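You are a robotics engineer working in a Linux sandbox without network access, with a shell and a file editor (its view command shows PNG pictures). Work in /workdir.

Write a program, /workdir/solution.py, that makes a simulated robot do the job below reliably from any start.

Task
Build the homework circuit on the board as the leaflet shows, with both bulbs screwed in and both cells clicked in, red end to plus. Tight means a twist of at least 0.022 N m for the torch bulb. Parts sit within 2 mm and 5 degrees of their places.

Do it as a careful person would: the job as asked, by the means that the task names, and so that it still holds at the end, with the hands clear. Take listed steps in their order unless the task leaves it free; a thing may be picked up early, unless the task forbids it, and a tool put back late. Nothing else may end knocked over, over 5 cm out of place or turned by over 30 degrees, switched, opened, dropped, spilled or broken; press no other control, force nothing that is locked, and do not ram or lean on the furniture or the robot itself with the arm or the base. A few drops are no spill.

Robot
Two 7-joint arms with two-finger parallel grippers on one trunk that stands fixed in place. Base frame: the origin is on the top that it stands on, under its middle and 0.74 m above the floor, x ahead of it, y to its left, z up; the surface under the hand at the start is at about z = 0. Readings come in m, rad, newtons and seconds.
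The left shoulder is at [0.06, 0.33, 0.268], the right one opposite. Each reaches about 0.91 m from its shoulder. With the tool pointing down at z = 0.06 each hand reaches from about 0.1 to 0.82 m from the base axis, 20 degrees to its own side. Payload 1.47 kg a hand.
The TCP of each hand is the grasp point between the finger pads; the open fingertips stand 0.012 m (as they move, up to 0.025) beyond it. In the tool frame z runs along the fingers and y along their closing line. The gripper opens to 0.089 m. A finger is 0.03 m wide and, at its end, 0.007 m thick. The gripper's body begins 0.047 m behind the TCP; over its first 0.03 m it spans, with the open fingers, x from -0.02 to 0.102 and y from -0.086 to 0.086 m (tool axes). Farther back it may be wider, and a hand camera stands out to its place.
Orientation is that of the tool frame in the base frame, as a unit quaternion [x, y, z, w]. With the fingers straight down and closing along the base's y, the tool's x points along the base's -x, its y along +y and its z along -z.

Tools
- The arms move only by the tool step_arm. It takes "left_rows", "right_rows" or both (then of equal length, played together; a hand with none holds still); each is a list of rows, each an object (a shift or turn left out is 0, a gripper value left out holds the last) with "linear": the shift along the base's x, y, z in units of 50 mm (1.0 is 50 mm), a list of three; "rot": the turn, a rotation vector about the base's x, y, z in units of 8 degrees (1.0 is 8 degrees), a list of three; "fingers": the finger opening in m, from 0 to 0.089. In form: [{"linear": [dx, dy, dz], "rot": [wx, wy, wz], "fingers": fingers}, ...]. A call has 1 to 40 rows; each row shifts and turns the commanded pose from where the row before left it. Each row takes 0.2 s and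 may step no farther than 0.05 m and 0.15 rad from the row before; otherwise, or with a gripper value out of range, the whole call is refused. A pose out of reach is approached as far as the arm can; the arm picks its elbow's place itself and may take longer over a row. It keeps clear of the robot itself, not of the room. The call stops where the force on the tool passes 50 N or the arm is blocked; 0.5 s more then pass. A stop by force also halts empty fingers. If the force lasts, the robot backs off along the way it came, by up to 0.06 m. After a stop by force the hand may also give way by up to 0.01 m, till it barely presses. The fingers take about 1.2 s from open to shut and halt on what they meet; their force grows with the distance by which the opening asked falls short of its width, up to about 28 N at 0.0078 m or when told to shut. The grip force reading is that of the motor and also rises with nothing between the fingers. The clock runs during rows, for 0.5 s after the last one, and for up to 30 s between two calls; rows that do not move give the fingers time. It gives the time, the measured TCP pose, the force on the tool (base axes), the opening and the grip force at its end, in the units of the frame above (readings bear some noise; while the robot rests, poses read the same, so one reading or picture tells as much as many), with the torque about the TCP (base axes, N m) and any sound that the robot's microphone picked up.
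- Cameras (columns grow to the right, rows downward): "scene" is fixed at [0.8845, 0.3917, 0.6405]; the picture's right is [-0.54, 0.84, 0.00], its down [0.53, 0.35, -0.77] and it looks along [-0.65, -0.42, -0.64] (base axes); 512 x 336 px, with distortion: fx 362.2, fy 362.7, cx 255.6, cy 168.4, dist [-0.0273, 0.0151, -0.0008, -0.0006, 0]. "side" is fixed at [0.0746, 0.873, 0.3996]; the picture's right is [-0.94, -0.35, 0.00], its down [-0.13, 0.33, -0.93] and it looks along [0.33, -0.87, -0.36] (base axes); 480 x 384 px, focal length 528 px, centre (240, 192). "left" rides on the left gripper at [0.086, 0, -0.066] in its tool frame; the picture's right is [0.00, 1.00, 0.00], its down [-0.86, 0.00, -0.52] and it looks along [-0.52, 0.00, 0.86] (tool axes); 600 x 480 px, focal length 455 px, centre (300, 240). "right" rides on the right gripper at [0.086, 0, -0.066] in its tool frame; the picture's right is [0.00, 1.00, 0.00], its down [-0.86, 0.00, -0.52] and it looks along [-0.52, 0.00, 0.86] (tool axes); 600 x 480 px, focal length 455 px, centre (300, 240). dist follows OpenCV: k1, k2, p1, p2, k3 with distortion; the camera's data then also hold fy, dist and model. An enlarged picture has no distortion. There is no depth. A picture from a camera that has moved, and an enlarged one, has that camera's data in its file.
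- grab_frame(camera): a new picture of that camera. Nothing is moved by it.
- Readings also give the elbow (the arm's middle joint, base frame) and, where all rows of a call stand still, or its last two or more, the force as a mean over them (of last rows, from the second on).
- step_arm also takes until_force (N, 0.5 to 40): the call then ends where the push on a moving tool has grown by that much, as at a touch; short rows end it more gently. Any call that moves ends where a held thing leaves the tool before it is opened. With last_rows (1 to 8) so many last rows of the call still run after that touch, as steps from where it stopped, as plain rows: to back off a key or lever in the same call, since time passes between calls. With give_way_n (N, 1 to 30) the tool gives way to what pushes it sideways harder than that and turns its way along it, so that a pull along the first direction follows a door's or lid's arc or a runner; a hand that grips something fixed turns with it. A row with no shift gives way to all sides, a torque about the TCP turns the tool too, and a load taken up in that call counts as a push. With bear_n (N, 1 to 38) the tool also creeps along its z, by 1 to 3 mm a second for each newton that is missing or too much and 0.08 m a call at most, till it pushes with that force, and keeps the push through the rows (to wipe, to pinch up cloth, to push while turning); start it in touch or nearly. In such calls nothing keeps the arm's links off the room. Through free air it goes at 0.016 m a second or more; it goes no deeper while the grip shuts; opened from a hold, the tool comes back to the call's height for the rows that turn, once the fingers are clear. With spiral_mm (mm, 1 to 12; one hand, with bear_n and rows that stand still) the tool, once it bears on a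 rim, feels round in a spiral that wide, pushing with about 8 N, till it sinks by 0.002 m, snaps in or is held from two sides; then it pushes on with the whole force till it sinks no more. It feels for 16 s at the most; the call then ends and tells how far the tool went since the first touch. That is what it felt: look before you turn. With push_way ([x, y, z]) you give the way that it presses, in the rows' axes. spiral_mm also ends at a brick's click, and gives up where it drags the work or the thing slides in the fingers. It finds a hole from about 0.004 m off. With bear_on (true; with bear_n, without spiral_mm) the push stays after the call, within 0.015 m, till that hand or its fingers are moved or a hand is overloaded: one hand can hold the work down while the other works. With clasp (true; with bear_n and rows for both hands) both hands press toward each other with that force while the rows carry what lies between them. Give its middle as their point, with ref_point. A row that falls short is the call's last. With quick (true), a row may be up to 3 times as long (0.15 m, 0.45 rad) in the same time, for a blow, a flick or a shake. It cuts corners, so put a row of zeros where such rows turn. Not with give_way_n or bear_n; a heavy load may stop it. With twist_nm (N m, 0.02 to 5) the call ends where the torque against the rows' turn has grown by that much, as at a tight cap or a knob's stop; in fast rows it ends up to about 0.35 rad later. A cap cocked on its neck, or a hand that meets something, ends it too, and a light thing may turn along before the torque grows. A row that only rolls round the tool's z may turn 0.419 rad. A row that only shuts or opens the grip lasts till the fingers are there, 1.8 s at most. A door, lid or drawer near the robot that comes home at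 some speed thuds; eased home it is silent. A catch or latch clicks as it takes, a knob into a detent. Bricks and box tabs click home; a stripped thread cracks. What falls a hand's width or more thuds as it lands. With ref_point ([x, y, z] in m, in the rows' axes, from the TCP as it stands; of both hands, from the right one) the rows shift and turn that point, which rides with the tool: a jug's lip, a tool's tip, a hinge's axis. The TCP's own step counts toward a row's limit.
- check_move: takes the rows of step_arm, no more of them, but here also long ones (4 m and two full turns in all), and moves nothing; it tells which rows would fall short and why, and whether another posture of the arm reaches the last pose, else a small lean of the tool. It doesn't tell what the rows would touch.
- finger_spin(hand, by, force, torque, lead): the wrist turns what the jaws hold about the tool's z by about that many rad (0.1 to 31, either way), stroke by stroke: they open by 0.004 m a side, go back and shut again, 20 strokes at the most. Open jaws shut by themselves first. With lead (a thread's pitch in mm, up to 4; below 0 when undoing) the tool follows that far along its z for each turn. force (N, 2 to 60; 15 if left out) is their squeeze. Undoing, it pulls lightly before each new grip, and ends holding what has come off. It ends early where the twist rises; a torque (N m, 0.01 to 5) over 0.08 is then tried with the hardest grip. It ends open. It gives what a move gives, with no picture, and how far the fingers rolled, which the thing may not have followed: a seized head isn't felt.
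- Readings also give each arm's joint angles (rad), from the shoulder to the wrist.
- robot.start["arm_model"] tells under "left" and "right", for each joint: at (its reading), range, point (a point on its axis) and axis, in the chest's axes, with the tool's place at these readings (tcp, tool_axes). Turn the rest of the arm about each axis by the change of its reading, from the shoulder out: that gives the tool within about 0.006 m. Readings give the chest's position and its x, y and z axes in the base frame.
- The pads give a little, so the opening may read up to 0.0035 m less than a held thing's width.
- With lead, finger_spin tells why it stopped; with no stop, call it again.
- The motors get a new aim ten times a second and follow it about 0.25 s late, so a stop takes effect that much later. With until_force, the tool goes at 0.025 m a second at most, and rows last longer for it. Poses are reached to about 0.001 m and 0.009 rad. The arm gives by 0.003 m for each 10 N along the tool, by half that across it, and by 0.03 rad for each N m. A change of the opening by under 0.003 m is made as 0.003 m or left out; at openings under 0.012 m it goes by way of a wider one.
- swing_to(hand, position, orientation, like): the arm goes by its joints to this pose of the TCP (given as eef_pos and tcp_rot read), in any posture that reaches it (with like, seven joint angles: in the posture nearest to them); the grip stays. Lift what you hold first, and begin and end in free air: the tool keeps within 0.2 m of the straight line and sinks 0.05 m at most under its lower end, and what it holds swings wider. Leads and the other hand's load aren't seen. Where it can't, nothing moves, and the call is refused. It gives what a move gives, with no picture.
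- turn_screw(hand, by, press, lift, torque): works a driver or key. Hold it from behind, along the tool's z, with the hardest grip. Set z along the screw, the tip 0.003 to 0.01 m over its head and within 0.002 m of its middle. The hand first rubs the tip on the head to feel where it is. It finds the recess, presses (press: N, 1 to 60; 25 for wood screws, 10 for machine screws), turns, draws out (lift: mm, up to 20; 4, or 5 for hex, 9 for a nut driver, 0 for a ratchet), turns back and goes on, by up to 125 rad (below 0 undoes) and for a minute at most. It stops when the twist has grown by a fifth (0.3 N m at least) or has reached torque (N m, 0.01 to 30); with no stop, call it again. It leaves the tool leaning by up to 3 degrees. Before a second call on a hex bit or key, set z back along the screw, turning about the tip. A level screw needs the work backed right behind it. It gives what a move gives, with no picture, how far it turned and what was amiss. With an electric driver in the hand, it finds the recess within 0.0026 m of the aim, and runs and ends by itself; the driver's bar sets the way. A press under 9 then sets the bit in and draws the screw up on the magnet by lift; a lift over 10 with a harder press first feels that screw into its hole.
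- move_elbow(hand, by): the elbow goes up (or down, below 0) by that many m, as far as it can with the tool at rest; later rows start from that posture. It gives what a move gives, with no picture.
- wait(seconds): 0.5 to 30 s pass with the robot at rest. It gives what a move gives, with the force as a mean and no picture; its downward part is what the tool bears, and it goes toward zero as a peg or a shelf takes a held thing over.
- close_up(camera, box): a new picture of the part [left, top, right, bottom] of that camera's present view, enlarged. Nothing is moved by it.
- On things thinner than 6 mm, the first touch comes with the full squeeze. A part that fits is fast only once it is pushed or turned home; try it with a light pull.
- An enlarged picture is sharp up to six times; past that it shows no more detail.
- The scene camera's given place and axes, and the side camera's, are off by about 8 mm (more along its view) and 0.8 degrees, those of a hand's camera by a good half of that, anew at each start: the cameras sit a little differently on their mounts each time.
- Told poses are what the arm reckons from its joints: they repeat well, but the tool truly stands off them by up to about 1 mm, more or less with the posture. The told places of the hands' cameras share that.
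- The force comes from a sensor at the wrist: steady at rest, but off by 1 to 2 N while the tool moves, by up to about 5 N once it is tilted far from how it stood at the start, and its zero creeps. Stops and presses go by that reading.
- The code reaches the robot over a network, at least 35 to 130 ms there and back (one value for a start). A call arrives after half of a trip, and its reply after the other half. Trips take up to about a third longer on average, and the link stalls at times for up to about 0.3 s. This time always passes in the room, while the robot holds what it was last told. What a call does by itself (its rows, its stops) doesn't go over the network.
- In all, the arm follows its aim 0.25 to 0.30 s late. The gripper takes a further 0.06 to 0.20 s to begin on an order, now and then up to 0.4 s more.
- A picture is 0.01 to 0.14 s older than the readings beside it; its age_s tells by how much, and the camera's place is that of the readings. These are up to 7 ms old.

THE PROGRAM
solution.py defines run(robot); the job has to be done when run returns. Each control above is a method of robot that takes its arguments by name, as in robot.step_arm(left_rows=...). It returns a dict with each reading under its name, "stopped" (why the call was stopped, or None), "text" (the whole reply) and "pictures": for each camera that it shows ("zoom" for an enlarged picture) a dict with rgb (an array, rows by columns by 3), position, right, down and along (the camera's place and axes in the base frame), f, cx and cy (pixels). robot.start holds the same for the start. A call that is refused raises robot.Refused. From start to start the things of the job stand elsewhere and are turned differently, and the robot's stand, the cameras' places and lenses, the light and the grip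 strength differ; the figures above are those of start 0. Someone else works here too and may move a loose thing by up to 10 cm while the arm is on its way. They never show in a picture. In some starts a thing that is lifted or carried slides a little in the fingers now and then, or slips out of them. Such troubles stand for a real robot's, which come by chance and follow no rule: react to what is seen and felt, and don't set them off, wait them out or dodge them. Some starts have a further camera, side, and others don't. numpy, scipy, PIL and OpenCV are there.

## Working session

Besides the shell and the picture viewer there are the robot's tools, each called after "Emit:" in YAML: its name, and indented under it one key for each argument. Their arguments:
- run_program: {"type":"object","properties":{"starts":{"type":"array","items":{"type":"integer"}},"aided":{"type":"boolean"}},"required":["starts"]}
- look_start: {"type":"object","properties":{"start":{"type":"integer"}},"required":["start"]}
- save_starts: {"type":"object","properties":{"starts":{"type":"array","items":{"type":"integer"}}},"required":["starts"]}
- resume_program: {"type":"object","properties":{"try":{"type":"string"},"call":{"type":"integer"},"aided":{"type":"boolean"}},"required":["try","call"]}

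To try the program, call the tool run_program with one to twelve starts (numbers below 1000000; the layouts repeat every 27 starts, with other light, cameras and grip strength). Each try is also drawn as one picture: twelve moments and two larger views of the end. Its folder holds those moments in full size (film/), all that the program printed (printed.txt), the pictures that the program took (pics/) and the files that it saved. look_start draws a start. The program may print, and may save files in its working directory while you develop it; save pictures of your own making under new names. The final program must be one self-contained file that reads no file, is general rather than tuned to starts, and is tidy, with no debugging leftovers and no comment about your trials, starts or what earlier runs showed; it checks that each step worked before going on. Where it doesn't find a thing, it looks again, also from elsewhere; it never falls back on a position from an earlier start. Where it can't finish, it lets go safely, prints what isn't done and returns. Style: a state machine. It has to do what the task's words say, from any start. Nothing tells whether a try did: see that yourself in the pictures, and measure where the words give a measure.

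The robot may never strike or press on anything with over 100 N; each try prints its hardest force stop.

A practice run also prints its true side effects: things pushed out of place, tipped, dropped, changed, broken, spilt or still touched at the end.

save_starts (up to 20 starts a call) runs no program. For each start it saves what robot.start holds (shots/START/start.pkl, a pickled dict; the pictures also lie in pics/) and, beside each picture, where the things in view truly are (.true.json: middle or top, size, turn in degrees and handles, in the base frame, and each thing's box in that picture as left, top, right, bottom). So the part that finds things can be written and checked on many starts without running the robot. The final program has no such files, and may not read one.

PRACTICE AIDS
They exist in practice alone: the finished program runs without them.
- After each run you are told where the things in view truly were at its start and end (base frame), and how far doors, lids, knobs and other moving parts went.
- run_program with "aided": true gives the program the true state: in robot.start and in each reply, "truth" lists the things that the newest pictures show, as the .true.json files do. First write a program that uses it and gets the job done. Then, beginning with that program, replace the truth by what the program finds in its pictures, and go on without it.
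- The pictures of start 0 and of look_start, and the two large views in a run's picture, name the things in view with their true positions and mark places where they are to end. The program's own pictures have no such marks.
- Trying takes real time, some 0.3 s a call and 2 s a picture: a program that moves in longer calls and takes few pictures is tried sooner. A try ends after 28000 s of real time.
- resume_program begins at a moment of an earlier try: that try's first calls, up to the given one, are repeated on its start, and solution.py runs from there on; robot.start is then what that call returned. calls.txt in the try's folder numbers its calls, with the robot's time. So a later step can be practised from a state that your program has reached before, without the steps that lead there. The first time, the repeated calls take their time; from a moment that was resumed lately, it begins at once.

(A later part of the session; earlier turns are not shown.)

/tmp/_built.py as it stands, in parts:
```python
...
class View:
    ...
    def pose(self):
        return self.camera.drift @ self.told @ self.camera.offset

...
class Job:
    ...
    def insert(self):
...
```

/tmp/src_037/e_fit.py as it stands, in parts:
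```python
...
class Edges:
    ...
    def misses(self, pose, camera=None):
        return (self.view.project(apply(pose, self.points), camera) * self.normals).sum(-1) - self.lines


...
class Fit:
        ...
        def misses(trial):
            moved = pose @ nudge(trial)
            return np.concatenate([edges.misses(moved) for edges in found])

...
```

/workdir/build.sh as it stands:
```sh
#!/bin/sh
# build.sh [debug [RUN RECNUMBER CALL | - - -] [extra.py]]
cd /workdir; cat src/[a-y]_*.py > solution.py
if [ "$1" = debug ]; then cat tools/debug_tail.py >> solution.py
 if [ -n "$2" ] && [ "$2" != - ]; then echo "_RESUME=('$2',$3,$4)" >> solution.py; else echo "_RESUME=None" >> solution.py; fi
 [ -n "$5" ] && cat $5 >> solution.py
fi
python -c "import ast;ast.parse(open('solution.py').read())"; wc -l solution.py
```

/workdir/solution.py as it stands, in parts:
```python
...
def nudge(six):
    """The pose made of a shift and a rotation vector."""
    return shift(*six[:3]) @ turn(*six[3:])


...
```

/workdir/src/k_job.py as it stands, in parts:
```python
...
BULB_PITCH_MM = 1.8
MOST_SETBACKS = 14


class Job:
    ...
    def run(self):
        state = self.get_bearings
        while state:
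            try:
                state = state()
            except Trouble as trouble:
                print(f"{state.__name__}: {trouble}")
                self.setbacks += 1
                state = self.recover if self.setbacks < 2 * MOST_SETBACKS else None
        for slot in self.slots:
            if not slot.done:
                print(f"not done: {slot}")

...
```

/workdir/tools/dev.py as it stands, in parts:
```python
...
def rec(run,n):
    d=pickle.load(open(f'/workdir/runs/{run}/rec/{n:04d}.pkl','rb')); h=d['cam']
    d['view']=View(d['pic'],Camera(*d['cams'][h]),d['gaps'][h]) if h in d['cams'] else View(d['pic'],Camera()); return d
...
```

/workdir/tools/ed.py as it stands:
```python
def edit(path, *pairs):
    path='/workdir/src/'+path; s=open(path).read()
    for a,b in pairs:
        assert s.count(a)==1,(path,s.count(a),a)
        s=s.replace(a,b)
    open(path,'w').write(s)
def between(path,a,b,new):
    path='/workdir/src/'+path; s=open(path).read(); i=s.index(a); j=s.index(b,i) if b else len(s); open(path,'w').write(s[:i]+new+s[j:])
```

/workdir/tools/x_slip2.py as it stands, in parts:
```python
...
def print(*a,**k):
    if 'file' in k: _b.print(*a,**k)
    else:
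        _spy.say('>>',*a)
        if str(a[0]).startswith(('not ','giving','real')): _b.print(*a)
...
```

Emit:
run_program:
  starts: [164,165,166,172,173,174,175,176,177,178,179,180]
  aided: false

```text
start 164: the program ran to its end; ended at 1246 s after 738 calls; force stops 0; side effects: none; picture: runs/038_start164/film.png
truly, at the start (base frame, m): blue link middle [0.11, 0.207, 0.008], turned 60.0 degrees; blue link middle [0.453, 0.194, 0.008], turned 77.0 degrees; blue link middle [0.146, 0.031, 0.008], turned 177.0 degrees; blue link middle [0.017, 0.223, 0.008], turned 95.0 degrees; blue link middle [0.209, 0.213, 0.008], turned -171.0 degrees; red switch block middle [0.557, -0.281, 0.014], turned 85.0 degrees; green resistor block middle [0.387, 0.232, 0.011], turned 112.0 degrees; yellow bulb holder middle [0.26, -0.346, 0.013], turned -160.0 degrees; yellow bulb holder middle [0.154, -0.253, 0.013], turned -44.0 degrees; torch bulb middle [0.461, 0.087, 0.007], turned -39.0 degrees; red-tipped cell middle [0.308, -0.187, 0.007], turned 90.0 degrees; torch bulb middle [0.296, -0.246, 0.007], turned -96.0 degrees; red-tipped cell middle [0.173, -0.142, 0.007], turned 151.0 degrees; circuit leaflet middle [0.601, -0.023, 0.133], turned -88.0 degrees; wooden push knob middle [0.365, 0.425, 0.017], turned -90.0 degrees; white piston middle [0.34, 0.515, 0.066], turned -90.0 degrees
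truly, at the end (base frame, m): blue link middle [0.315, -0.05, 0.02], turned -90.0 degrees; blue link middle [0.35, 0.125, 0.02], turned 0.0 degrees; blue link middle [0.28, 0.055, 0.02], turned -180.0 degrees; blue link middle [0.35, -0.085, 0.02], turned 180.0 degrees; blue link middle [0.315, 0.09, 0.02], turned -90.0 degrees; red switch block middle [0.385, -0.05, 0.026], turned -90.0 degrees; green resistor block middle [0.28, -0.015, 0.023], turned 0.0 degrees; yellow bulb holder middle [0.315, 0.02, 0.025], turned 91.0 degrees; yellow bulb holder middle [0.245, 0.02, 0.025], turned 91.0 degrees; torch bulb middle [0.315, 0.02, 0.043], turned -28.0 degrees; red-tipped cell middle [0.385, 0.02, 0.023], turned -90.0 degrees; torch bulb middle [0.245, 0.02, 0.043], turned 151.0 degrees; red-tipped cell middle [0.385, 0.09, 0.023], turned -90.0 degrees; steel barrel middle [0.245, 0.515, 0.045], turned -90.0 degrees; red crossbar middle [0.212, 0.87, 0.007], turned -90.0 degrees; pillar block middle [0.325, 0.822, 0.013], turned 0.0 degrees
the link is not where it was
approach: there is no room for the fingers at the link
real 1404 s, 738 calls, 117 pictures

start 165: the program ran to its end; ended at 1123 s after 643 calls; force stops 0; side effects: none; picture: runs/038_start165/film.png
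truly, at the start (base frame, m): blue link middle [0.558, 0.244, 0.008], turned 107.0 degrees; blue link middle [0.403, 0.165, 0.008], turned 102.0 degrees; blue link middle [0.148, -0.04, 0.008], turned 106.0 degrees; blue link middle [0.21, 0.173, 0.008], turned 61.0 degrees; blue link middle [0.16, -0.12, 0.008], turned 179.0 degrees; red switch block middle [0.129, -0.188, 0.014], turned 71.0 degrees; green resistor block middle [0.204, 0.097, 0.011], turned 151.0 degrees; yellow bulb holder middle [0.51, -0.35, 0.013], turned 21.0 degrees; yellow bulb holder middle [0.289, -0.457, 0.013], turned -129.0 degrees; torch bulb middle [0.434, -0.216, 0.007], turned -164.0 degrees; red-tipped cell middle [0.221, -0.389, 0.007], turned 48.0 degrees; torch bulb middle [0.195, -0.215, 0.007], turned 110.0 degrees; red-tipped cell middle [0.335, -0.298, 0.009], turned 162.0 degrees; circuit leaflet middle [0.571, -0.057, 0.133], turned -91.0 degrees; wooden push knob middle [0.365, 0.325, 0.017], turned -90.0 degrees; rubber buffer middle [0.3, 0.325, 0.007], turned -90.0 degrees
truly, at the end (base frame, m): blue link middle [0.35, -0.185, 0.02], turned -180.0 degrees; blue link middle [0.315, -0.01, 0.02], turned -90.0 degrees; blue link middle [0.28, -0.045, 0.02], turned -180.0 degrees; blue link middle [0.315, -0.15, 0.02], turned -90.0 degrees; blue link middle [0.35, 0.025, 0.02], turned 0.0 degrees; red switch block middle [0.385, -0.15, 0.026], turned -90.0 degrees; green resistor block middle [0.28, -0.115, 0.023], turned -180.0 degrees; yellow bulb holder middle [0.315, -0.08, 0.025], turned -90.0 degrees; yellow bulb holder middle [0.245, -0.08, 0.025], turned -90.0 degrees; torch bulb middle [0.245, -0.08, 0.043], turned 89.0 degrees; red-tipped cell middle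 [0.385, -0.01, 0.023], turned -90.0 degrees; torch bulb middle [0.315, -0.08, 0.043], turned 171.0 degrees; red-tipped cell middle [0.385, -0.08, 0.023], turned -90.0 degrees
real 1323 s, 641 calls, 103 pictures

start 166: the program ran to its end; ended at 1304 s after 733 calls; force stops 0; side effects: none; picture: runs/038_start166/film.png
truly, at the start (base frame, m): blue link middle [0.194, 0.096, 0.008], turned 9.0 degrees; blue link middle [0.389, 0.134, 0.008], turned 19.0 degrees; blue link middle [0.362, 0.258, 0.008], turned 63.0 degrees; blue link middle [0.282, 0.237, 0.008], turned -106.0 degrees; blue link middle [0.169, -0.027, 0.008], turned 69.0 degrees; red switch block middle [0.175, -0.236, 0.014], turned -160.0 degrees; green resistor block middle [0.306, 0.112, 0.011], turned -47.0 degrees; yellow bulb holder middle [0.439, -0.369, 0.013], turned 170.0 degrees; yellow bulb holder middle [0.153, -0.145, 0.013], turned 7.0 degrees; torch bulb middle [0.311, -0.259, 0.007], turned -120.0 degrees; red-tipped cell middle [0.574, -0.36, 0.007], turned 169.0 degrees; torch bulb middle [0.339, -0.35, 0.012], turned 79.0 degrees; red-tipped cell middle [0.239, -0.386, 0.007], turned 146.0 degrees; bulb and cell rack middle [0.336, -0.347, 0.007], turned -83.0 degrees; circuit leaflet middle [0.589, -0.073, 0.133], turned -81.0 degrees; white plug middle [0.559, -0.49, 0.005], turned 0.0 degrees
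truly, at the end (base frame, m): blue link middle [0.35, -0.185, 0.02], turned 180.0 degrees; blue link middle [0.28, -0.045, 0.02], turned 180.0 degrees; blue link middle [0.35, 0.025, 0.02], turned 0.0 degrees; blue link middle [0.315, -0.01, 0.02], turned 90.0 degrees; blue link middle [0.315, -0.15, 0.02], turned 90.0 degrees; red switch block middle [0.385, -0.15, 0.026], turned 90.0 degrees; green resistor block middle [0.28, -0.115, 0.023], turned -180.0 degrees; yellow bulb holder middle [0.245, -0.08, 0.025], turned -89.0 degrees; yellow bulb holder middle [0.315, -0.08, 0.025], turned -90.0 degrees; torch bulb middle [0.315, -0.08, 0.043], turned -32.0 degrees; red-tipped cell middle [0.385, -0.01, 0.023], turned -90.0 degrees; torch bulb middle [0.245, -0.08, 0.043], turned 41.0 degrees; red-tipped cell middle [0.385, -0.08, 0.023], turned -90.0 degrees; red crossbar middle [0.212, 0.77, 0.007], turned -90.0 degrees; pillar block middle [0.325, 0.722, 0.013], turned 0.0 degrees; white filling horn middle [0.311, 0.807, 0.013], turned -90.0 degrees
the switch is not where it was
the bulb is not where it was
real 1493 s, 732 calls, 119 pictures

start 172: the program ran to its end; ended at 1253 s after 731 calls; force stops 0; side effects: none; picture: runs/038_start172/film.png
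truly, at the start (base frame, m): blue link middle [0.411, 0.302, 0.008], turned -164.0 degrees; blue link middle [0.167, -0.048, 0.008], turned 60.0 degrees; blue link middle [0.206, 0.284, 0.008], turned 63.0 degrees; blue link middle [0.474, 0.235, 0.008], turned -116.0 degrees; blue link middle [0.484, 0.38, 0.008], turned 102.0 degrees; red switch block middle [0.229, -0.214, 0.014], turned 8.0 degrees; green resistor block middle [0.312, 0.267, 0.011], turned -124.0 degrees; yellow bulb holder middle [0.138, -0.119, 0.013], turned 41.0 degrees; yellow bulb holder middle [0.294, -0.27, 0.013], turned -59.0 degrees; torch bulb middle [0.424, 0.024, 0.007], turned -19.0 degrees; red-tipped cell middle [0.308, -0.115, 0.007], turned -64.0 degrees; torch bulb middle [0.395, -0.263, 0.007], turned 106.0 degrees; red-tipped cell middle [0.196, 0.089, 0.007], turned -90.0 degrees; circuit leaflet middle [0.598, -0.027, 0.133], turned -91.0 degrees; white piston middle [0.34, 0.565, 0.066], turned -90.0 degrees; wooden push knob middle [0.365, 0.475, 0.017], turned -90.0 degrees
truly, at the end (base frame, m): blue link middle [0.28, 0.105, 0.02], turned -180.0 degrees; blue link middle [0.315, 0.14, 0.02], turned -90.0 degrees; blue link middle [0.35, -0.035, 0.02], turned 0.0 degrees; blue link middle [0.35, 0.175, 0.02], turned 0.0 degrees; blue link middle [0.315, 0.0, 0.02], turned -90.0 degrees; red switch block middle [0.385, 0.0, 0.026], turned 90.0 degrees; green resistor block middle [0.28, 0.035, 0.023], turned 0.0 degrees; yellow bulb holder middle [0.245, 0.07, 0.025], turned 89.0 degrees; yellow bulb holder middle [0.315, 0.069, 0.025], turned 89.0 degrees; torch bulb middle [0.245, 0.07, 0.043], turned -87.0 degrees; red-tipped cell middle [0.385, 0.07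, 0.023], turned -90.0 degrees; torch bulb middle [0.315, 0.069, 0.043], turned -44.0 degrees; red-tipped cell middle [0.385, 0.14, 0.023], turned -90.0 degrees; steel barrel middle [0.245, 0.565, 0.045], turned -90.0 degrees; white piston middle [0.34, 0.565, 0.066], turned -90.0 degrees
the cell is not where it was
real 1384 s, 731 calls, 118 pictures

start 173: the program ran to its end; ended at 1139 s after 693 calls; force stops 0; side effects: none; picture: runs/038_start173/film.png
truly, at the start (base frame, m): blue link middle [0.291, -0.264, 0.008], turned -56.0 degrees; blue link middle [0.427, 0.094, 0.008], turned -125.0 degrees; blue link middle [0.353, 0.097, 0.008], turned 90.0 degrees; blue link middle [0.276, 0.174, 0.008], turned 92.0 degrees; blue link middle [0.406, 0.239, 0.008], turned -127.0 degrees; red switch block middle [0.128, -0.06, 0.014], turned 171.0 degrees; green resistor block middle [0.131, 0.2, 0.011], turned -173.0 degrees; yellow bulb holder middle [0.161, -0.428, 0.013], turned 154.0 degrees; yellow bulb holder middle [0.258, -0.443, 0.013], turned -123.0 degrees; torch bulb middle [0.463, -0.138, 0.007], turned 82.0 degrees; red-tipped cell middle [0.111, -0.165, 0.007], turned -36.0 degrees; torch bulb middle [0.113, -0.233, 0.007], turned -97.0 degrees; red-tipped cell middle [0.46, -0.223, 0.007], turned -82.0 degrees; bulb and cell rack middle [0.395, -0.323, 0.007], turned -90.0 degrees; circuit leaflet middle [0.615, -0.08, 0.133], turned -93.0 degrees; wooden push knob middle [0.365, 0.325, 0.017], turned -90.0 degrees
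truly, at the end (base frame, m): blue link middle [0.35, -0.185, 0.02], turned 180.0 degrees; blue link middle [0.315, -0.01, 0.02], turned -90.0 degrees; blue link middle [0.28, -0.045, 0.02], turned 0.0 degrees; blue link middle [0.35, 0.025, 0.02], turned -180.0 degrees; blue link middle [0.315, -0.15, 0.02], turned -90.0 degrees; red switch block middle [0.385, -0.15, 0.026], turned -90.0 degrees; green resistor block middle [0.28, -0.115, 0.023], turned 180.0 degrees; yellow bulb holder middle [0.245, -0.08, 0.025], turned -89.0 degrees; yellow bulb holder middle [0.315, -0.081, 0.025], turned -91.0 degrees; torch bulb middle [0.315, -0.081, 0.043], turned 30.0 degrees; red-tipped cell middle [0.385, -0.01, 0.023], turned -90.0 degrees; torch bulb middle [0.245, -0.08, 0.043], turned 72.0 degrees; red-tipped cell middle [0.385, -0.08, 0.023], turned -90.0 degrees; pillar block middle [0.325, 0.722, 0.013], turned 0.0 degrees
the fingers did not get hold of the link
real 1287 s, 693 calls, 118 pictures

start 174: the program ran to its end; ended at 1357 s after 765 calls; force stops 0; side effects: none; picture: runs/038_start174/film.png
truly, at the start (base frame, m): blue link middle [0.077, -0.056, 0.008], turned -58.0 degrees; blue link middle [0.018, 0.191, 0.008], turned -2.0 degrees; blue link middle [0.296, 0.279, 0.008], turned 144.0 degrees; blue link middle [0.111, 0.18, 0.008], turned 109.0 degrees; blue link middle [0.417, 0.119, 0.008], turned -25.0 degrees; red switch block middle [0.494, -0.29, 0.014], turned -115.0 degrees; green resistor block middle [0.368, 0.331, 0.011], turned -177.0 degrees; yellow bulb holder middle [0.169, -0.37, 0.013], turned -168.0 degrees; yellow bulb holder middle [0.415, -0.112, 0.013], turned -17.0 degrees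; torch bulb middle [0.433, -0.215, 0.007], turned -167.0 degrees; red-tipped cell middle [0.214, -0.266, 0.007], turned -152.0 degrees; torch bulb middle [0.099, -0.207, 0.007], turned -88.0 degrees; red-tipped cell middle [0.097, -0.117, 0.007], turned 33.0 degrees; circuit leaflet middle [0.566, -0.01, 0.133], turned -89.0 degrees; bulb and cell rack middle [0.345, -0.223, 0.007], turned -90.0 degrees; wooden push knob middle [0.315, 0.425, 0.017], turned -90.0 degrees
truly, at the end (base frame, m): blue link middle [0.265, -0.05, 0.02], turned -90.0 degrees; blue link middle [0.3, -0.085, 0.02], turned 0.0 degrees; blue link middle [0.3, 0.125, 0.02], turned 0.0 degrees; blue link middle [0.23, 0.055, 0.02], turned 180.0 degrees; blue link middle [0.265, 0.089, 0.02], turned -90.0 degrees; red switch block middle [0.335, -0.051, 0.026], turned 90.0 degrees; green resistor block middle [0.23, -0.015, 0.023], turned 180.0 degrees; yellow bulb holder middle [0.195, 0.02, 0.025], turned -91.0 degrees; yellow bulb holder middle [0.265, 0.02, 0.025], turned 90.0 degrees; torch bulb middle [0.265, 0.02, 0.043], turned 12.0 degrees; red-tipped cell middle [0.335, 0.09, 0.023], turned -90.0 degrees; torch bulb middle [0.195, 0.02, 0.043], turned -71.0 degrees; red-tipped cell middle [0.335, 0.02, 0.023], turned -90.0 degrees; steel barrel middle [0.195, 0.515, 0.045], turned -90.0 degrees; red crossbar middle [0.162, 0.87, 0.007], turned -90.0 degrees; pillar block middle [0.275, 0.822, 0.013], turned 0.0 degrees
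carry: the left arm did not get to where it was sent: stopped (left hand): the held thing left the tool; the commanded pose is now the measured one
the resistor has slipped out of the fingers
real 1520 s, 764 calls, 123 pictures

start 175: the program ran to its end; ended at 1178 s after 661 calls; force stops 0; side effects: none; picture: runs/038_start175/film.png
truly, at the start (base frame, m): blue link middle [0.288, 0.217, 0.008], turned 165.0 degrees; blue link middle [0.083, 0.2, 0.008], turned 166.0 degrees; blue link middle [0.33, 0.133, 0.008], turned -64.0 degrees; blue link middle [0.19, -0.137, 0.008], turned 104.0 degrees; blue link middle [0.198, 0.097, 0.008], turned -101.0 degrees; red switch block middle [0.294, -0.373, 0.014], turned -62.0 degrees; green resistor block middle [0.41, 0.259, 0.011], turned 131.0 degrees; yellow bulb holder middle [0.274, -0.299, 0.013], turned 23.0 degrees; yellow bulb holder middle [0.52, -0.337, 0.013], turned 25.0 degrees; torch bulb middle [0.598, -0.354, 0.007], turned -78.0 degrees; red-tipped cell middle [0.109, -0.063, 0.007], turned -98.0 degrees; torch bulb middle [0.205, -0.421, 0.007], turned 62.0 degrees; red-tipped cell middle [0.122, -0.134, 0.007], turned -73.0 degrees; bulb and cell rack middle [0.395, -0.323, 0.007], turned -90.0 degrees; circuit leaflet middle [0.599, 0.007, 0.133], turned -91.0 degrees; wooden push knob middle [0.365, 0.325, 0.017], turned -90.0 degrees
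truly, at the end (base frame, m): blue link middle [0.35, 0.025, 0.02], turned 0.0 degrees; blue link middle [0.35, -0.185, 0.02], turned -180.0 degrees; blue link middle [0.315, -0.01, 0.02], turned 90.0 degrees; blue link middle [0.315, -0.15, 0.02], turned 90.0 degrees; blue link middle [0.28, -0.045, 0.02], turned 0.0 degrees; red switch block middle [0.385, -0.15, 0.026], turned 90.0 degrees; green resistor block middle [0.28, -0.115, 0.023], turned 180.0 degrees; yellow bulb holder middle [0.245, -0.08, 0.025], turned -91.0 degrees; yellow bulb holder middle [0.315, -0.08, 0.025], turned -90.0 degrees; torch bulb middle [0.245, -0.08, 0.043], turned 114.0 degrees; red-tipped cell middle [0.385, -0.01, 0.023], turned -91.0 degrees; torch bulb middle [0.315, -0.08, 0.043], turned 33.0 degrees; red-tipped cell middle [0.385, -0.08, 0.023], turned -90.0 degrees; red crossbar middle [0.212, 0.77, 0.007], turned -90.0 degrees; pillar block middle [0.325, 0.722, 0.013], turned 0.0 degrees; white filling horn middle [0.311, 0.807, 0.013], turned -90.0 degrees
real 1328 s, 661 calls, 105 pictures

start 176: the program ran to its end; ended at 1007 s after 616 calls; force stops 0; side effects: none; picture: runs/038_start176/film.png
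truly, at the start (base frame, m): blue link middle [0.396, 0.861, 0.008], turned -95.0 degrees; blue link middle [0.249, 0.768, 0.008], turned 74.0 degrees; blue link middle [0.141, 0.54, 0.008], turned -164.0 degrees; blue link middle [0.19, 0.723, 0.008], turned 148.0 degrees; blue link middle [0.434, 0.585, 0.008], turned -103.0 degrees; red switch block middle [0.54, 0.31, 0.014], turned 156.0 degrees; green resistor block middle [0.148, 0.813, 0.011], turned -6.0 degrees; yellow bulb holder middle [0.265, 0.168, 0.013], turned -180.0 degrees; yellow bulb holder middle [0.299, 0.323, 0.013], turned 162.0 degrees; torch bulb middle [0.164, 0.457, 0.007], turned -103.0 degrees; red-tipped cell middle [0.187, 0.336, 0.007], turned -166.0 degrees; torch bulb middle [0.434, 0.405, 0.007], turned -78.0 degrees; red-tipped cell middle [0.283, 0.12, 0.007], turned 47.0 degrees; white plug middle [0.559, 0.11, 0.005], turned 0.0 degrees; green plug middle [0.627, 0.104, 0.005], turned 0.0 degrees; bulb and cell rack middle [0.395, 0.277, 0.007], turned -90.0 degrees
truly, at the end (base frame, m): blue link middle [0.35, 0.625, 0.02], turned 180.0 degrees; blue link middle [0.315, 0.59, 0.02], turned 90.0 degrees; blue link middle [0.315, 0.45, 0.02], turned -90.0 degrees; blue link middle [0.28, 0.555, 0.02], turned 0.0 degrees; blue link middle [0.351, 0.415, 0.02], turned 0.0 degrees; red switch block middle [0.385, 0.45, 0.026], turned -90.0 degrees; green resistor block middle [0.281, 0.485, 0.023], turned 0.0 degrees; yellow bulb holder middle [0.315, 0.52, 0.025], turned -91.0 degrees; yellow bulb holder middle [0.245, 0.52, 0.025], turned -90.0 degrees; torch bulb middle [0.315, 0.52, 0.043], turned 27.0 degrees; red-tipped cell middle [0.385, 0.59, 0.023], turned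 -91.0 degrees; torch bulb middle [0.245, 0.52, 0.043], turned 131.0 degrees; red-tipped cell middle [0.385, 0.52, 0.023], turned -90.0 degrees
the link is not where it was
real 1235 s, 616 calls, 109 pictures

start 177: the program ran to its end; ended at 1190 s after 681 calls; force stops 0; side effects: none; picture: runs/038_start177/film.png
truly, at the start (base frame, m): blue link middle [0.35, 0.128, 0.008], turned 155.0 degrees; blue link middle [0.363, 0.199, 0.008], turned -67.0 degrees; blue link middle [0.241, 0.104, 0.008], turned -13.0 degrees; blue link middle [0.159, -0.083, 0.008], turned 133.0 degrees; blue link middle [0.105, 0.154, 0.008], turned -175.0 degrees; red switch block middle [0.169, -0.445, 0.014], turned 134.0 degrees; green resistor block middle [0.1, -0.023, 0.011], turned -167.0 degrees; yellow bulb holder middle [0.092, -0.175, 0.013], turned 14.0 degrees; yellow bulb holder middle [0.342, -0.237, 0.013], turned 1.0 degrees; torch bulb middle [0.387, -0.336, 0.012], turned -34.0 degrees; red-tipped cell middle [0.078, -0.072, 0.007], turned 163.0 degrees; torch bulb middle [0.2, -0.261, 0.007], turned -144.0 degrees; red-tipped cell middle [0.515, -0.336, 0.007], turned -36.0 degrees; bulb and cell rack middle [0.378, -0.332, 0.007], turned -81.0 degrees; circuit leaflet middle [0.575, -0.029, 0.133], turned -87.0 degrees; white plug middle [0.559, -0.49, 0.005], turned 0.0 degrees
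truly, at the end (base frame, m): blue link middle [0.315, -0.01, 0.02], turned 90.0 degrees; blue link middle [0.35, 0.025, 0.02], turned 0.0 degrees; blue link middle [0.315, -0.15, 0.02], turned -90.0 degrees; blue link middle [0.28, -0.045, 0.02], turned 0.0 degrees; blue link middle [0.35, -0.185, 0.02], turned 0.0 degrees; red switch block middle [0.385, -0.15, 0.026], turned -90.0 degrees; green resistor block middle [0.28, -0.115, 0.023], turned 0.0 degrees; yellow bulb holder middle [0.315, -0.08, 0.025], turned -91.0 degrees; yellow bulb holder middle [0.245, -0.08, 0.025], turned -89.0 degrees; torch bulb middle [0.245, -0.08, 0.043], turned 136.0 degrees; red-tipped cell middle [0.385, -0.01, 0.023], turned -90.0 degrees; torch bulb middle [0.315, -0.08, 0.043], turned -30.0 degrees; red-tipped cell middle [0.385, -0.08, 0.023], turned -90.0 degrees; red crossbar middle [0.212, 0.77, 0.007], turned -90.0 degrees; pillar block middle [0.325, 0.722, 0.013], turned 0.0 degrees; white filling horn middle [0.311, 0.807, 0.013], turned -90.0 degrees
the fingers did not get hold of the bulb
real 1376 s, 681 calls, 112 pictures

start 178: the program ran to its end; ended at 1168 s after 680 calls; force stops 0; side effects: none; picture: runs/038_start178/film.png
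truly, at the start (base frame, m): blue link middle [0.234, 0.211, 0.008], turned -150.0 degrees; blue link middle [0.173, 0.079, 0.008], turned -103.0 degrees; blue link middle [0.316, 0.238, 0.008], turned -90.0 degrees; blue link middle [0.324, 0.352, 0.008], turned -143.0 degrees; blue link middle [0.101, 0.219, 0.008], turned 151.0 degrees; red switch block middle [0.114, -0.09, 0.014], turned 93.0 degrees; green resistor block middle [0.441, 0.237, 0.011], turned 15.0 degrees; yellow bulb holder middle [0.309, -0.181, 0.013], turned 37.0 degrees; yellow bulb holder middle [0.23, -0.31, 0.013], turned -21.0 degrees; torch bulb middle [0.453, -0.3, 0.007], turned -71.0 degrees; red-tipped cell middle [0.12, -0.224, 0.007], turned -129.0 degrees; torch bulb middle [0.307, -0.337, 0.007], turned 56.0 degrees; red-tipped cell middle [0.155, 0.009, 0.007], turned -122.0 degrees; circuit leaflet middle [0.599, 0.111, 0.133], turned -95.0 degrees; bulb and cell rack middle [0.395, -0.223, 0.007], turned -90.0 degrees; wooden push knob middle [0.365, 0.425, 0.017], turned -90.0 degrees
truly, at the end (base frame, m): blue link middle [0.28, 0.055, 0.02], turned 180.0 degrees; blue link middle [0.315, 0.09, 0.02], turned -90.0 degrees; blue link middle [0.35, 0.125, 0.02], turned 0.0 degrees; blue link middle [0.315, -0.051, 0.02], turned 91.0 degrees; blue link middle [0.35, -0.085, 0.02], turned 0.0 degrees; red switch block middle [0.385, -0.051, 0.026], turned 90.0 degrees; green resistor block middle [0.28, -0.015, 0.023], turned 0.0 degrees; yellow bulb holder middle [0.315, 0.019, 0.025], turned 89.0 degrees; yellow bulb holder middle [0.245, 0.02, 0.025], turned -90.0 degrees; torch bulb middle [0.245, 0.02, 0.043], turned 75.0 degrees; red-tipped cell middle [0.385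, 0.09, 0.023], turned -90.0 degrees; torch bulb middle [0.315, 0.019, 0.043], turned -31.0 degrees; red-tipped cell middle [0.385, 0.02, 0.023], turned -90.0 degrees; steel barrel middle [0.245, 0.515, 0.045], turned -90.0 degrees
real 1375 s, 680 calls, 114 pictures

start 179: the program ran to its end; ended at 1008 s after 595 calls; force stops 0; side effects: none; picture: runs/038_start179/film.png
truly, at the start (base frame, m): blue link middle [0.363, 0.318, 0.008], turned -62.0 degrees; blue link middle [0.223, 0.223, 0.008], turned -112.0 degrees; blue link middle [0.444, 0.079, 0.008], turned -95.0 degrees; blue link middle [0.16, 0.141, 0.008], turned 10.0 degrees; blue link middle [0.346, 0.246, 0.008], turned -107.0 degrees; red switch block middle [0.298, -0.345, 0.014], turned -50.0 degrees; green resistor block middle [0.09, 0.236, 0.011], turned 145.0 degrees; yellow bulb holder middle [0.154, -0.143, 0.013], turned -65.0 degrees; yellow bulb holder middle [0.155, -0.238, 0.013], turned -118.0 degrees; torch bulb middle [0.453, -0.12, 0.007], turned 58.0 degrees; red-tipped cell middle [0.187, -0.04, 0.007], turned 29.0 degrees; torch bulb middle [0.311, -0.17, 0.007], turned -37.0 degrees; red-tipped cell middle [0.269, -0.208, 0.007], turned 93.0 degrees; circuit leaflet middle [0.584, 0.071, 0.133], turned -88.0 degrees; wooden push knob middle [0.365, 0.425, 0.017], turned -90.0 degrees; rubber buffer middle [0.3, 0.425, 0.007], turned -90.0 degrees
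truly, at the end (base frame, m): blue link middle [0.28, 0.055, 0.02], turned 0.0 degrees; blue link middle [0.35, -0.085, 0.02], turned 0.0 degrees; blue link middle [0.315, 0.09, 0.02], turned 90.0 degrees; blue link middle [0.315, -0.05, 0.02], turned 90.0 degrees; blue link middle [0.35, 0.125, 0.02], turned -180.0 degrees; red switch block middle [0.385, -0.05, 0.026], turned 90.0 degrees; green resistor block middle [0.28, -0.015, 0.023], turned 180.0 degrees; yellow bulb holder middle [0.315, 0.02, 0.025], turned 89.0 degrees; yellow bulb holder middle [0.245, 0.02, 0.025], turned 91.0 degrees; torch bulb middle [0.245, 0.02, 0.043], turned -67.0 degrees; red-tipped cell middle [0.385, 0.02, 0.023], turned -91.0 degrees; torch bulb middle [0.315, 0.02, 0.043], turned -12.0 degrees; red-tipped cell middle [0.385, 0.09, 0.023], turned -90.0 degrees; steel barrel middle [0.245, 0.515, 0.045], turned -90.0 degrees; red crossbar middle [0.212, 0.87, 0.007], turned -90.0 degrees
real 1167 s, 595 calls, 104 pictures

start 180: the program ran to its end; ended at 1218 s after 723 calls; force stops 0; side effects: none; picture: runs/038_start180/film.png
truly, at the start (base frame, m): blue link middle [0.266, 0.182, 0.008], turned 31.0 degrees; blue link middle [0.431, 0.014, 0.008], turned 80.0 degrees; blue link middle [0.363, 0.193, 0.008], turned -65.0 degrees; blue link middle [0.196, 0.171, 0.008], turned 45.0 degrees; blue link middle [0.048, 0.155, 0.008], turned -68.0 degrees; red switch block middle [0.256, -0.262, 0.014], turned -141.0 degrees; green resistor block middle [0.125, 0.137, 0.011], turned -79.0 degrees; yellow bulb holder middle [0.152, -0.136, 0.013], turned -140.0 degrees; yellow bulb holder middle [0.062, -0.134, 0.013], turned -126.0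 degrees; torch bulb middle [0.18, -0.43, 0.007], turned -172.0 degrees; red-tipped cell middle [0.245, -0.345, 0.007], turned 57.0 degrees; torch bulb middle [0.156, -0.204, 0.007], turned -152.0 degrees; red-tipped cell middle [0.572, -0.396, 0.007], turned 45.0 degrees; bulb and cell rack middle [0.395, -0.323, 0.007], turned -90.0 degrees; circuit leaflet middle [0.594, -0.065, 0.133], turned -83.0 degrees; white plug middle [0.559, -0.49, 0.005], turned 0.0 degrees
truly, at the end (base frame, m): blue link middle [0.315, -0.01, 0.02], turned -90.0 degrees; blue link middle [0.35, -0.185, 0.02], turned 0.0 degrees; blue link middle [0.35, 0.025, 0.02], turned -180.0 degrees; blue link middle [0.28, -0.045, 0.02], turned -180.0 degrees; blue link middle [0.315, -0.15, 0.02], turned 90.0 degrees; red switch block middle [0.385, -0.15, 0.026], turned 90.0 degrees; green resistor block middle [0.28, -0.115, 0.023], turned 0.0 degrees; yellow bulb holder middle [0.315, -0.08, 0.025], turned 89.0 degrees; yellow bulb holder middle [0.245, -0.08, 0.025], turned -90.0 degrees; torch bulb middle [0.245, -0.08, 0.043], turned 71.0 degrees; red-tipped cell middle [0.385, -0.01, 0.023], turned -90.0 degrees; torch bulb middle [0.315, -0.08, 0.043], turned 32.0 degrees; red-tipped cell middle [0.385, -0.08, 0.023], turned -90.0 degrees; red crossbar middle [0.212, 0.77, 0.007], turned -90.0 degrees; pillar block middle [0.325, 0.722, 0.013], turned 0.0 degrees; white filling horn middle [0.311, 0.807, 0.013], turned -90.0 degrees
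the cell is not where it was
real 1439 s, 722 calls, 119 pictures
```

```bash
cd /workdir; python - <<'E'
import sys; sys.path.insert(0,'/workdir/tools')
from dev import *
for p in sorted(glob.glob('/workdir/runs/038_*')):
    run=p.split('/')[-1]; L=open(p+'/log.txt').read().split('\n')
    for i,l in enumerate(L):
        if l.startswith('>>') and ('not where' in l or 'get hold' in l):
            n=[int(m.split()[0]) for m in L[:i] if 'grab_frame' in m][-1]; r=rec(run,n); kind,pose=r['part']
            j=next(k for k in range(i,len(L)) if L[k].startswith('== choose')); m=next(int(x.split()[0]) for x in L[j:] if 'grab_frame' in x)
            old=[q[1] for q in r['parts'] if q[0]==kind]; new=[q[1] for q in rec(run,m)['parts'] if q[0]==kind]
            nw=max(new,key=lambda a:min(np.linalg.norm(a[:3,3]-b[:3,3]) for b in old))
            print(run[-3:],n,l[3:],'moved %.0f mm'%(1000*min(np.linalg.norm(nw[:3,3]-pose[:3,3]),1e3*(min(np.linalg.norm(nw[:3,3]-b[:3,3]) for b in old)>.004))),'|',[x for x in L[i-8:i] if 'part' in x][-1][:75])
E
grep -h -B9 -A8 "height cell [4-6]\." runs/038_*/log.txt | cut -c1-170 | grep -v "board share" | head -48
```

```text
164 299 the link is not where it was moved 51 mm |    part link hits 0/89 sure 0.00 moved [0. 0. 0.] [ 0.  0. -0.]
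166 150 the switch is not where it was moved 79 mm |    part switch hits 0/130 sure 0.00 moved [0. 0. 0.] [0. 0. 0.]
166 656 the bulb is not where it was moved 5 mm |    part bulb hits 18/47 sure 0.15 moved [-0.7 -4.2  0. ] [-0.   0.  19.4]
172 454 the cell is not where it was moved 0 mm |    part cell hits 35/65 sure 0.54 moved [-0.3 -0.1  0. ] [ 0.  -0.  -1.3]
173 326 the fingers did not get hold of the link moved 65 mm |    part link hits 86/89 sure 0.97 moved [-0.3 -0.2 -0.1] [0.  0.  0.1]
176 262 the link is not where it was moved 59 mm |    part link hits 0/89 sure 0.00 moved [ 2.3 -1.4 -0. ] [0.  0.  3.8]
177 578 the fingers did not get hold of the bulb moved 18 mm |    part bulb hits 47/47 sure 1.00 moved [0.3 0.5 0. ] [ 0.  -0.1 -0. ]
180 478 the cell is not where it was moved 60 mm |    part cell hits 0/59 sure 0.00 moved [-0.  0.  0.] [ 0.  0. -0.]
550 step_arm l 13 {'until_force': 4.0} [0.3852, 0.0187, 0.0653] F [0.5, 0.1, -0.1] gap 0.0 22.9 
551 step_arm l 28 {'until_force': 20.0} [0.3864, 0.0186, 0.0546] F [0.6, -0.1, 0.6] gap 0.0 22.8 stopped in row 21 (left hand): the force on the tool changed by as much a
552 step_arm l 7  [0.3851, 0.0192, 0.1096] F [0.4, 0.3, -0.1] gap 0.0 22.7 
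553 step_arm l 1  [0.3852, 0.0191, 0.1095] F [0.3, 0.3, -0.2] gap 0.03 0.1 
554 step_arm l 2  [0.3852, 0.0191, 0.1095] F [0.4, 0.3, 0.0] gap 0.03 0.0 
== check t=1001
556 grab_frame left
   part cell hits 38/54 sure 0.70 moved [0.2 0.6 2.3] [ 0.  -0.1 -0.3]
   height cell 5.1
558 step_arm l 1  [0.3149, 0.0311, 0.2294] F [0.0, 0.3, 0.0] gap 0.0885 0.0 
559 step_arm l 2  [0.3149, 0.0311, 0.2295] F [0.2, 0.1, 0.0] gap 0.0885 0.1 
561 grab_frame left
565 grab_frame left
568 grab_frame left
   part cell hits 50/58 sure 0.86 moved [-0.1  0.1 -2.5] [ 0.   0.  -0.1]
--
597 step_arm l 13 {'until_force': 4.0} [0.3853, 0.089, 0.0653] F [0.7, 0.1, 0.3] gap 0.0 22.3 
598 step_arm l 28 {'until_force': 20.0} [0.3865, 0.0886, 0.0545] F [0.3, 0.5, 1.2] gap 0.0 22.3 stopped in row 21 (left hand): the force on the tool changed by as much as
599 step_arm l 7  [0.3856, 0.0892, 0.1097] F [0.5, 0.1, 0.0] gap 0.0 23.1 
600 step_arm l 1  [0.3856, 0.0892, 0.1096] F [0.4, 0.2, 0.0] gap 0.03 0.0 
601 step_arm l 2  [0.3856, 0.0892, 0.1096] F [0.5, 0.2, 0.1] gap 0.03 0.1 
== check t=1067
603 grab_frame left
   part cell hits 31/56 sure 0.55 moved [-0.   0.5  3.1] [ 0.  -0.1 -0.1]
   height cell 5.9
607 step_arm l 1  [0.3552, 0.0848, 0.2394] F [0.4, 0.1, 0.0] gap 0.0887 0.0 
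608 step_arm l 2  [0.3552, 0.0848, 0.2394] F [0.4, 0.0, 0.0] gap 0.0887 0.0 
610 grab_frame left
614 grab_frame left
618 grab_frame left
   part cell hits 53/65 sure 0.82 moved [-0.  -0.  -2.7] [ 0.  0. -0.]
--
572 step_arm r 13 {'until_force': 4.0} [0.3343, 0.0907, 0.065] F [0.1, -0.5, 0.4] gap 0.0 22.6 
573 step_arm r 28 {'until_force': 20.0} [0.3356, 0.0909, 0.0544] F [0.4, -0.5, 1.5] gap 0.0 22.1 stopped in row 23 (right hand): the force on the tool changed by as much 
574 step_arm r 7  [0.3342, 0.0905, 0.1095] F [0.0, -0.3, 0.0] gap 0.0 23.2 
575 step_arm r 1  [0.3342, 0.0905, 0.1094] F [-0.1, 0.1, 0.0] gap 0.0299 0.1 
576 step_arm r 2  [0.3342, 0.0905, 0.1094] F [0.2, -0.1, 0.2] gap 0.0299 0.0 
== check t=1088
578 grab_frame right
   part cell hits 37/54 sure 0.69 moved [-0.1  0.6  3.8] [ 0.  0. -0.]
   height cell 6.6
579 swing r [ 0.409 -0.005  0.226] self [0.183, 0.261] dq 0.22
587 step_arm l 1  [0.3193, 0.1565, 0.2309] F [-0.3, 0.6, 1.5] gap 0.0884 0.2 
588 step_arm l 2  [0.3193, 0.1565, 0.2309] F [-0.3, 0.6, 1.5] gap 0.0884 0.1 
590 grab_frame left
593 grab_frame left
596 grab_frame left
   part cell hits 43/58 sure 0.74 moved [-0.1 -0.1 -3.4] [-0.   0.  -0.1]
```

```bash
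cd /workdir; python - <<'E'
import sys; sys.path.insert(0,'/workdir/tools')
from ed import *
edit('k_job.py',
('''            except Trouble as trouble:
''','''            except (Trouble, *NUMERICAL_ERRORS) as trouble:
'''),
('''MOST_SETBACKS = 14
''','''MOST_SETBACKS = 14
NUMERICAL_ERRORS = (ValueError, cv2.error)
'''))
E
./build.sh; python tools/lint.py; awk 'length>120' solution.py | wc -l; grep -n -i "open(\|pickle\|truth\|debug\|trial\|todo\|aided\|start [0-9]" solution.py; grep -c "print(" solution.py; tail -5 solution.py; rm -rf /tmp/src_039; cp -r src /tmp/src_039; cp solution.py /tmp/solution_039.py; md5sum solution.py; python -c "print([s%27 for s in (1004,1005,1006,1007,1008,20011,31337,45678,56790,123456,654321,999999)])"
```

```text
2388 solution.py
undefined set()
unused []
0
692:        def misses(trial):
693:            moved = pose @ nudge(trial)
16
            arm.park()


def run(robot):
    Job(robot).run()
228edfc2b9d5389855d176710db467a2  solution.py
[5, 6, 7, 8, 9, 4, 17, 21, 9, 12, 3, 0]
```

```bash
cd /workdir; python - <<'E'
import sys; sys.path.insert(0,'/workdir/tools')
from ed import *
edit('e_fit.py',('''        def misses(trial):
            moved = pose @ nudge(trial)
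''','''        def misses(six):
            moved = pose @ nudge(six)
'''))
E
./build.sh; python tools/lint.py; rm -rf /tmp/src_039; cp -r src /tmp/src_039; cp solution.py /tmp/solution_039.py; md5sum solution.py
```

```text
2388 solution.py
undefined set()
unused []
8a19ed67722b90d5e1db4bcc8b9a38e9  solution.py
```

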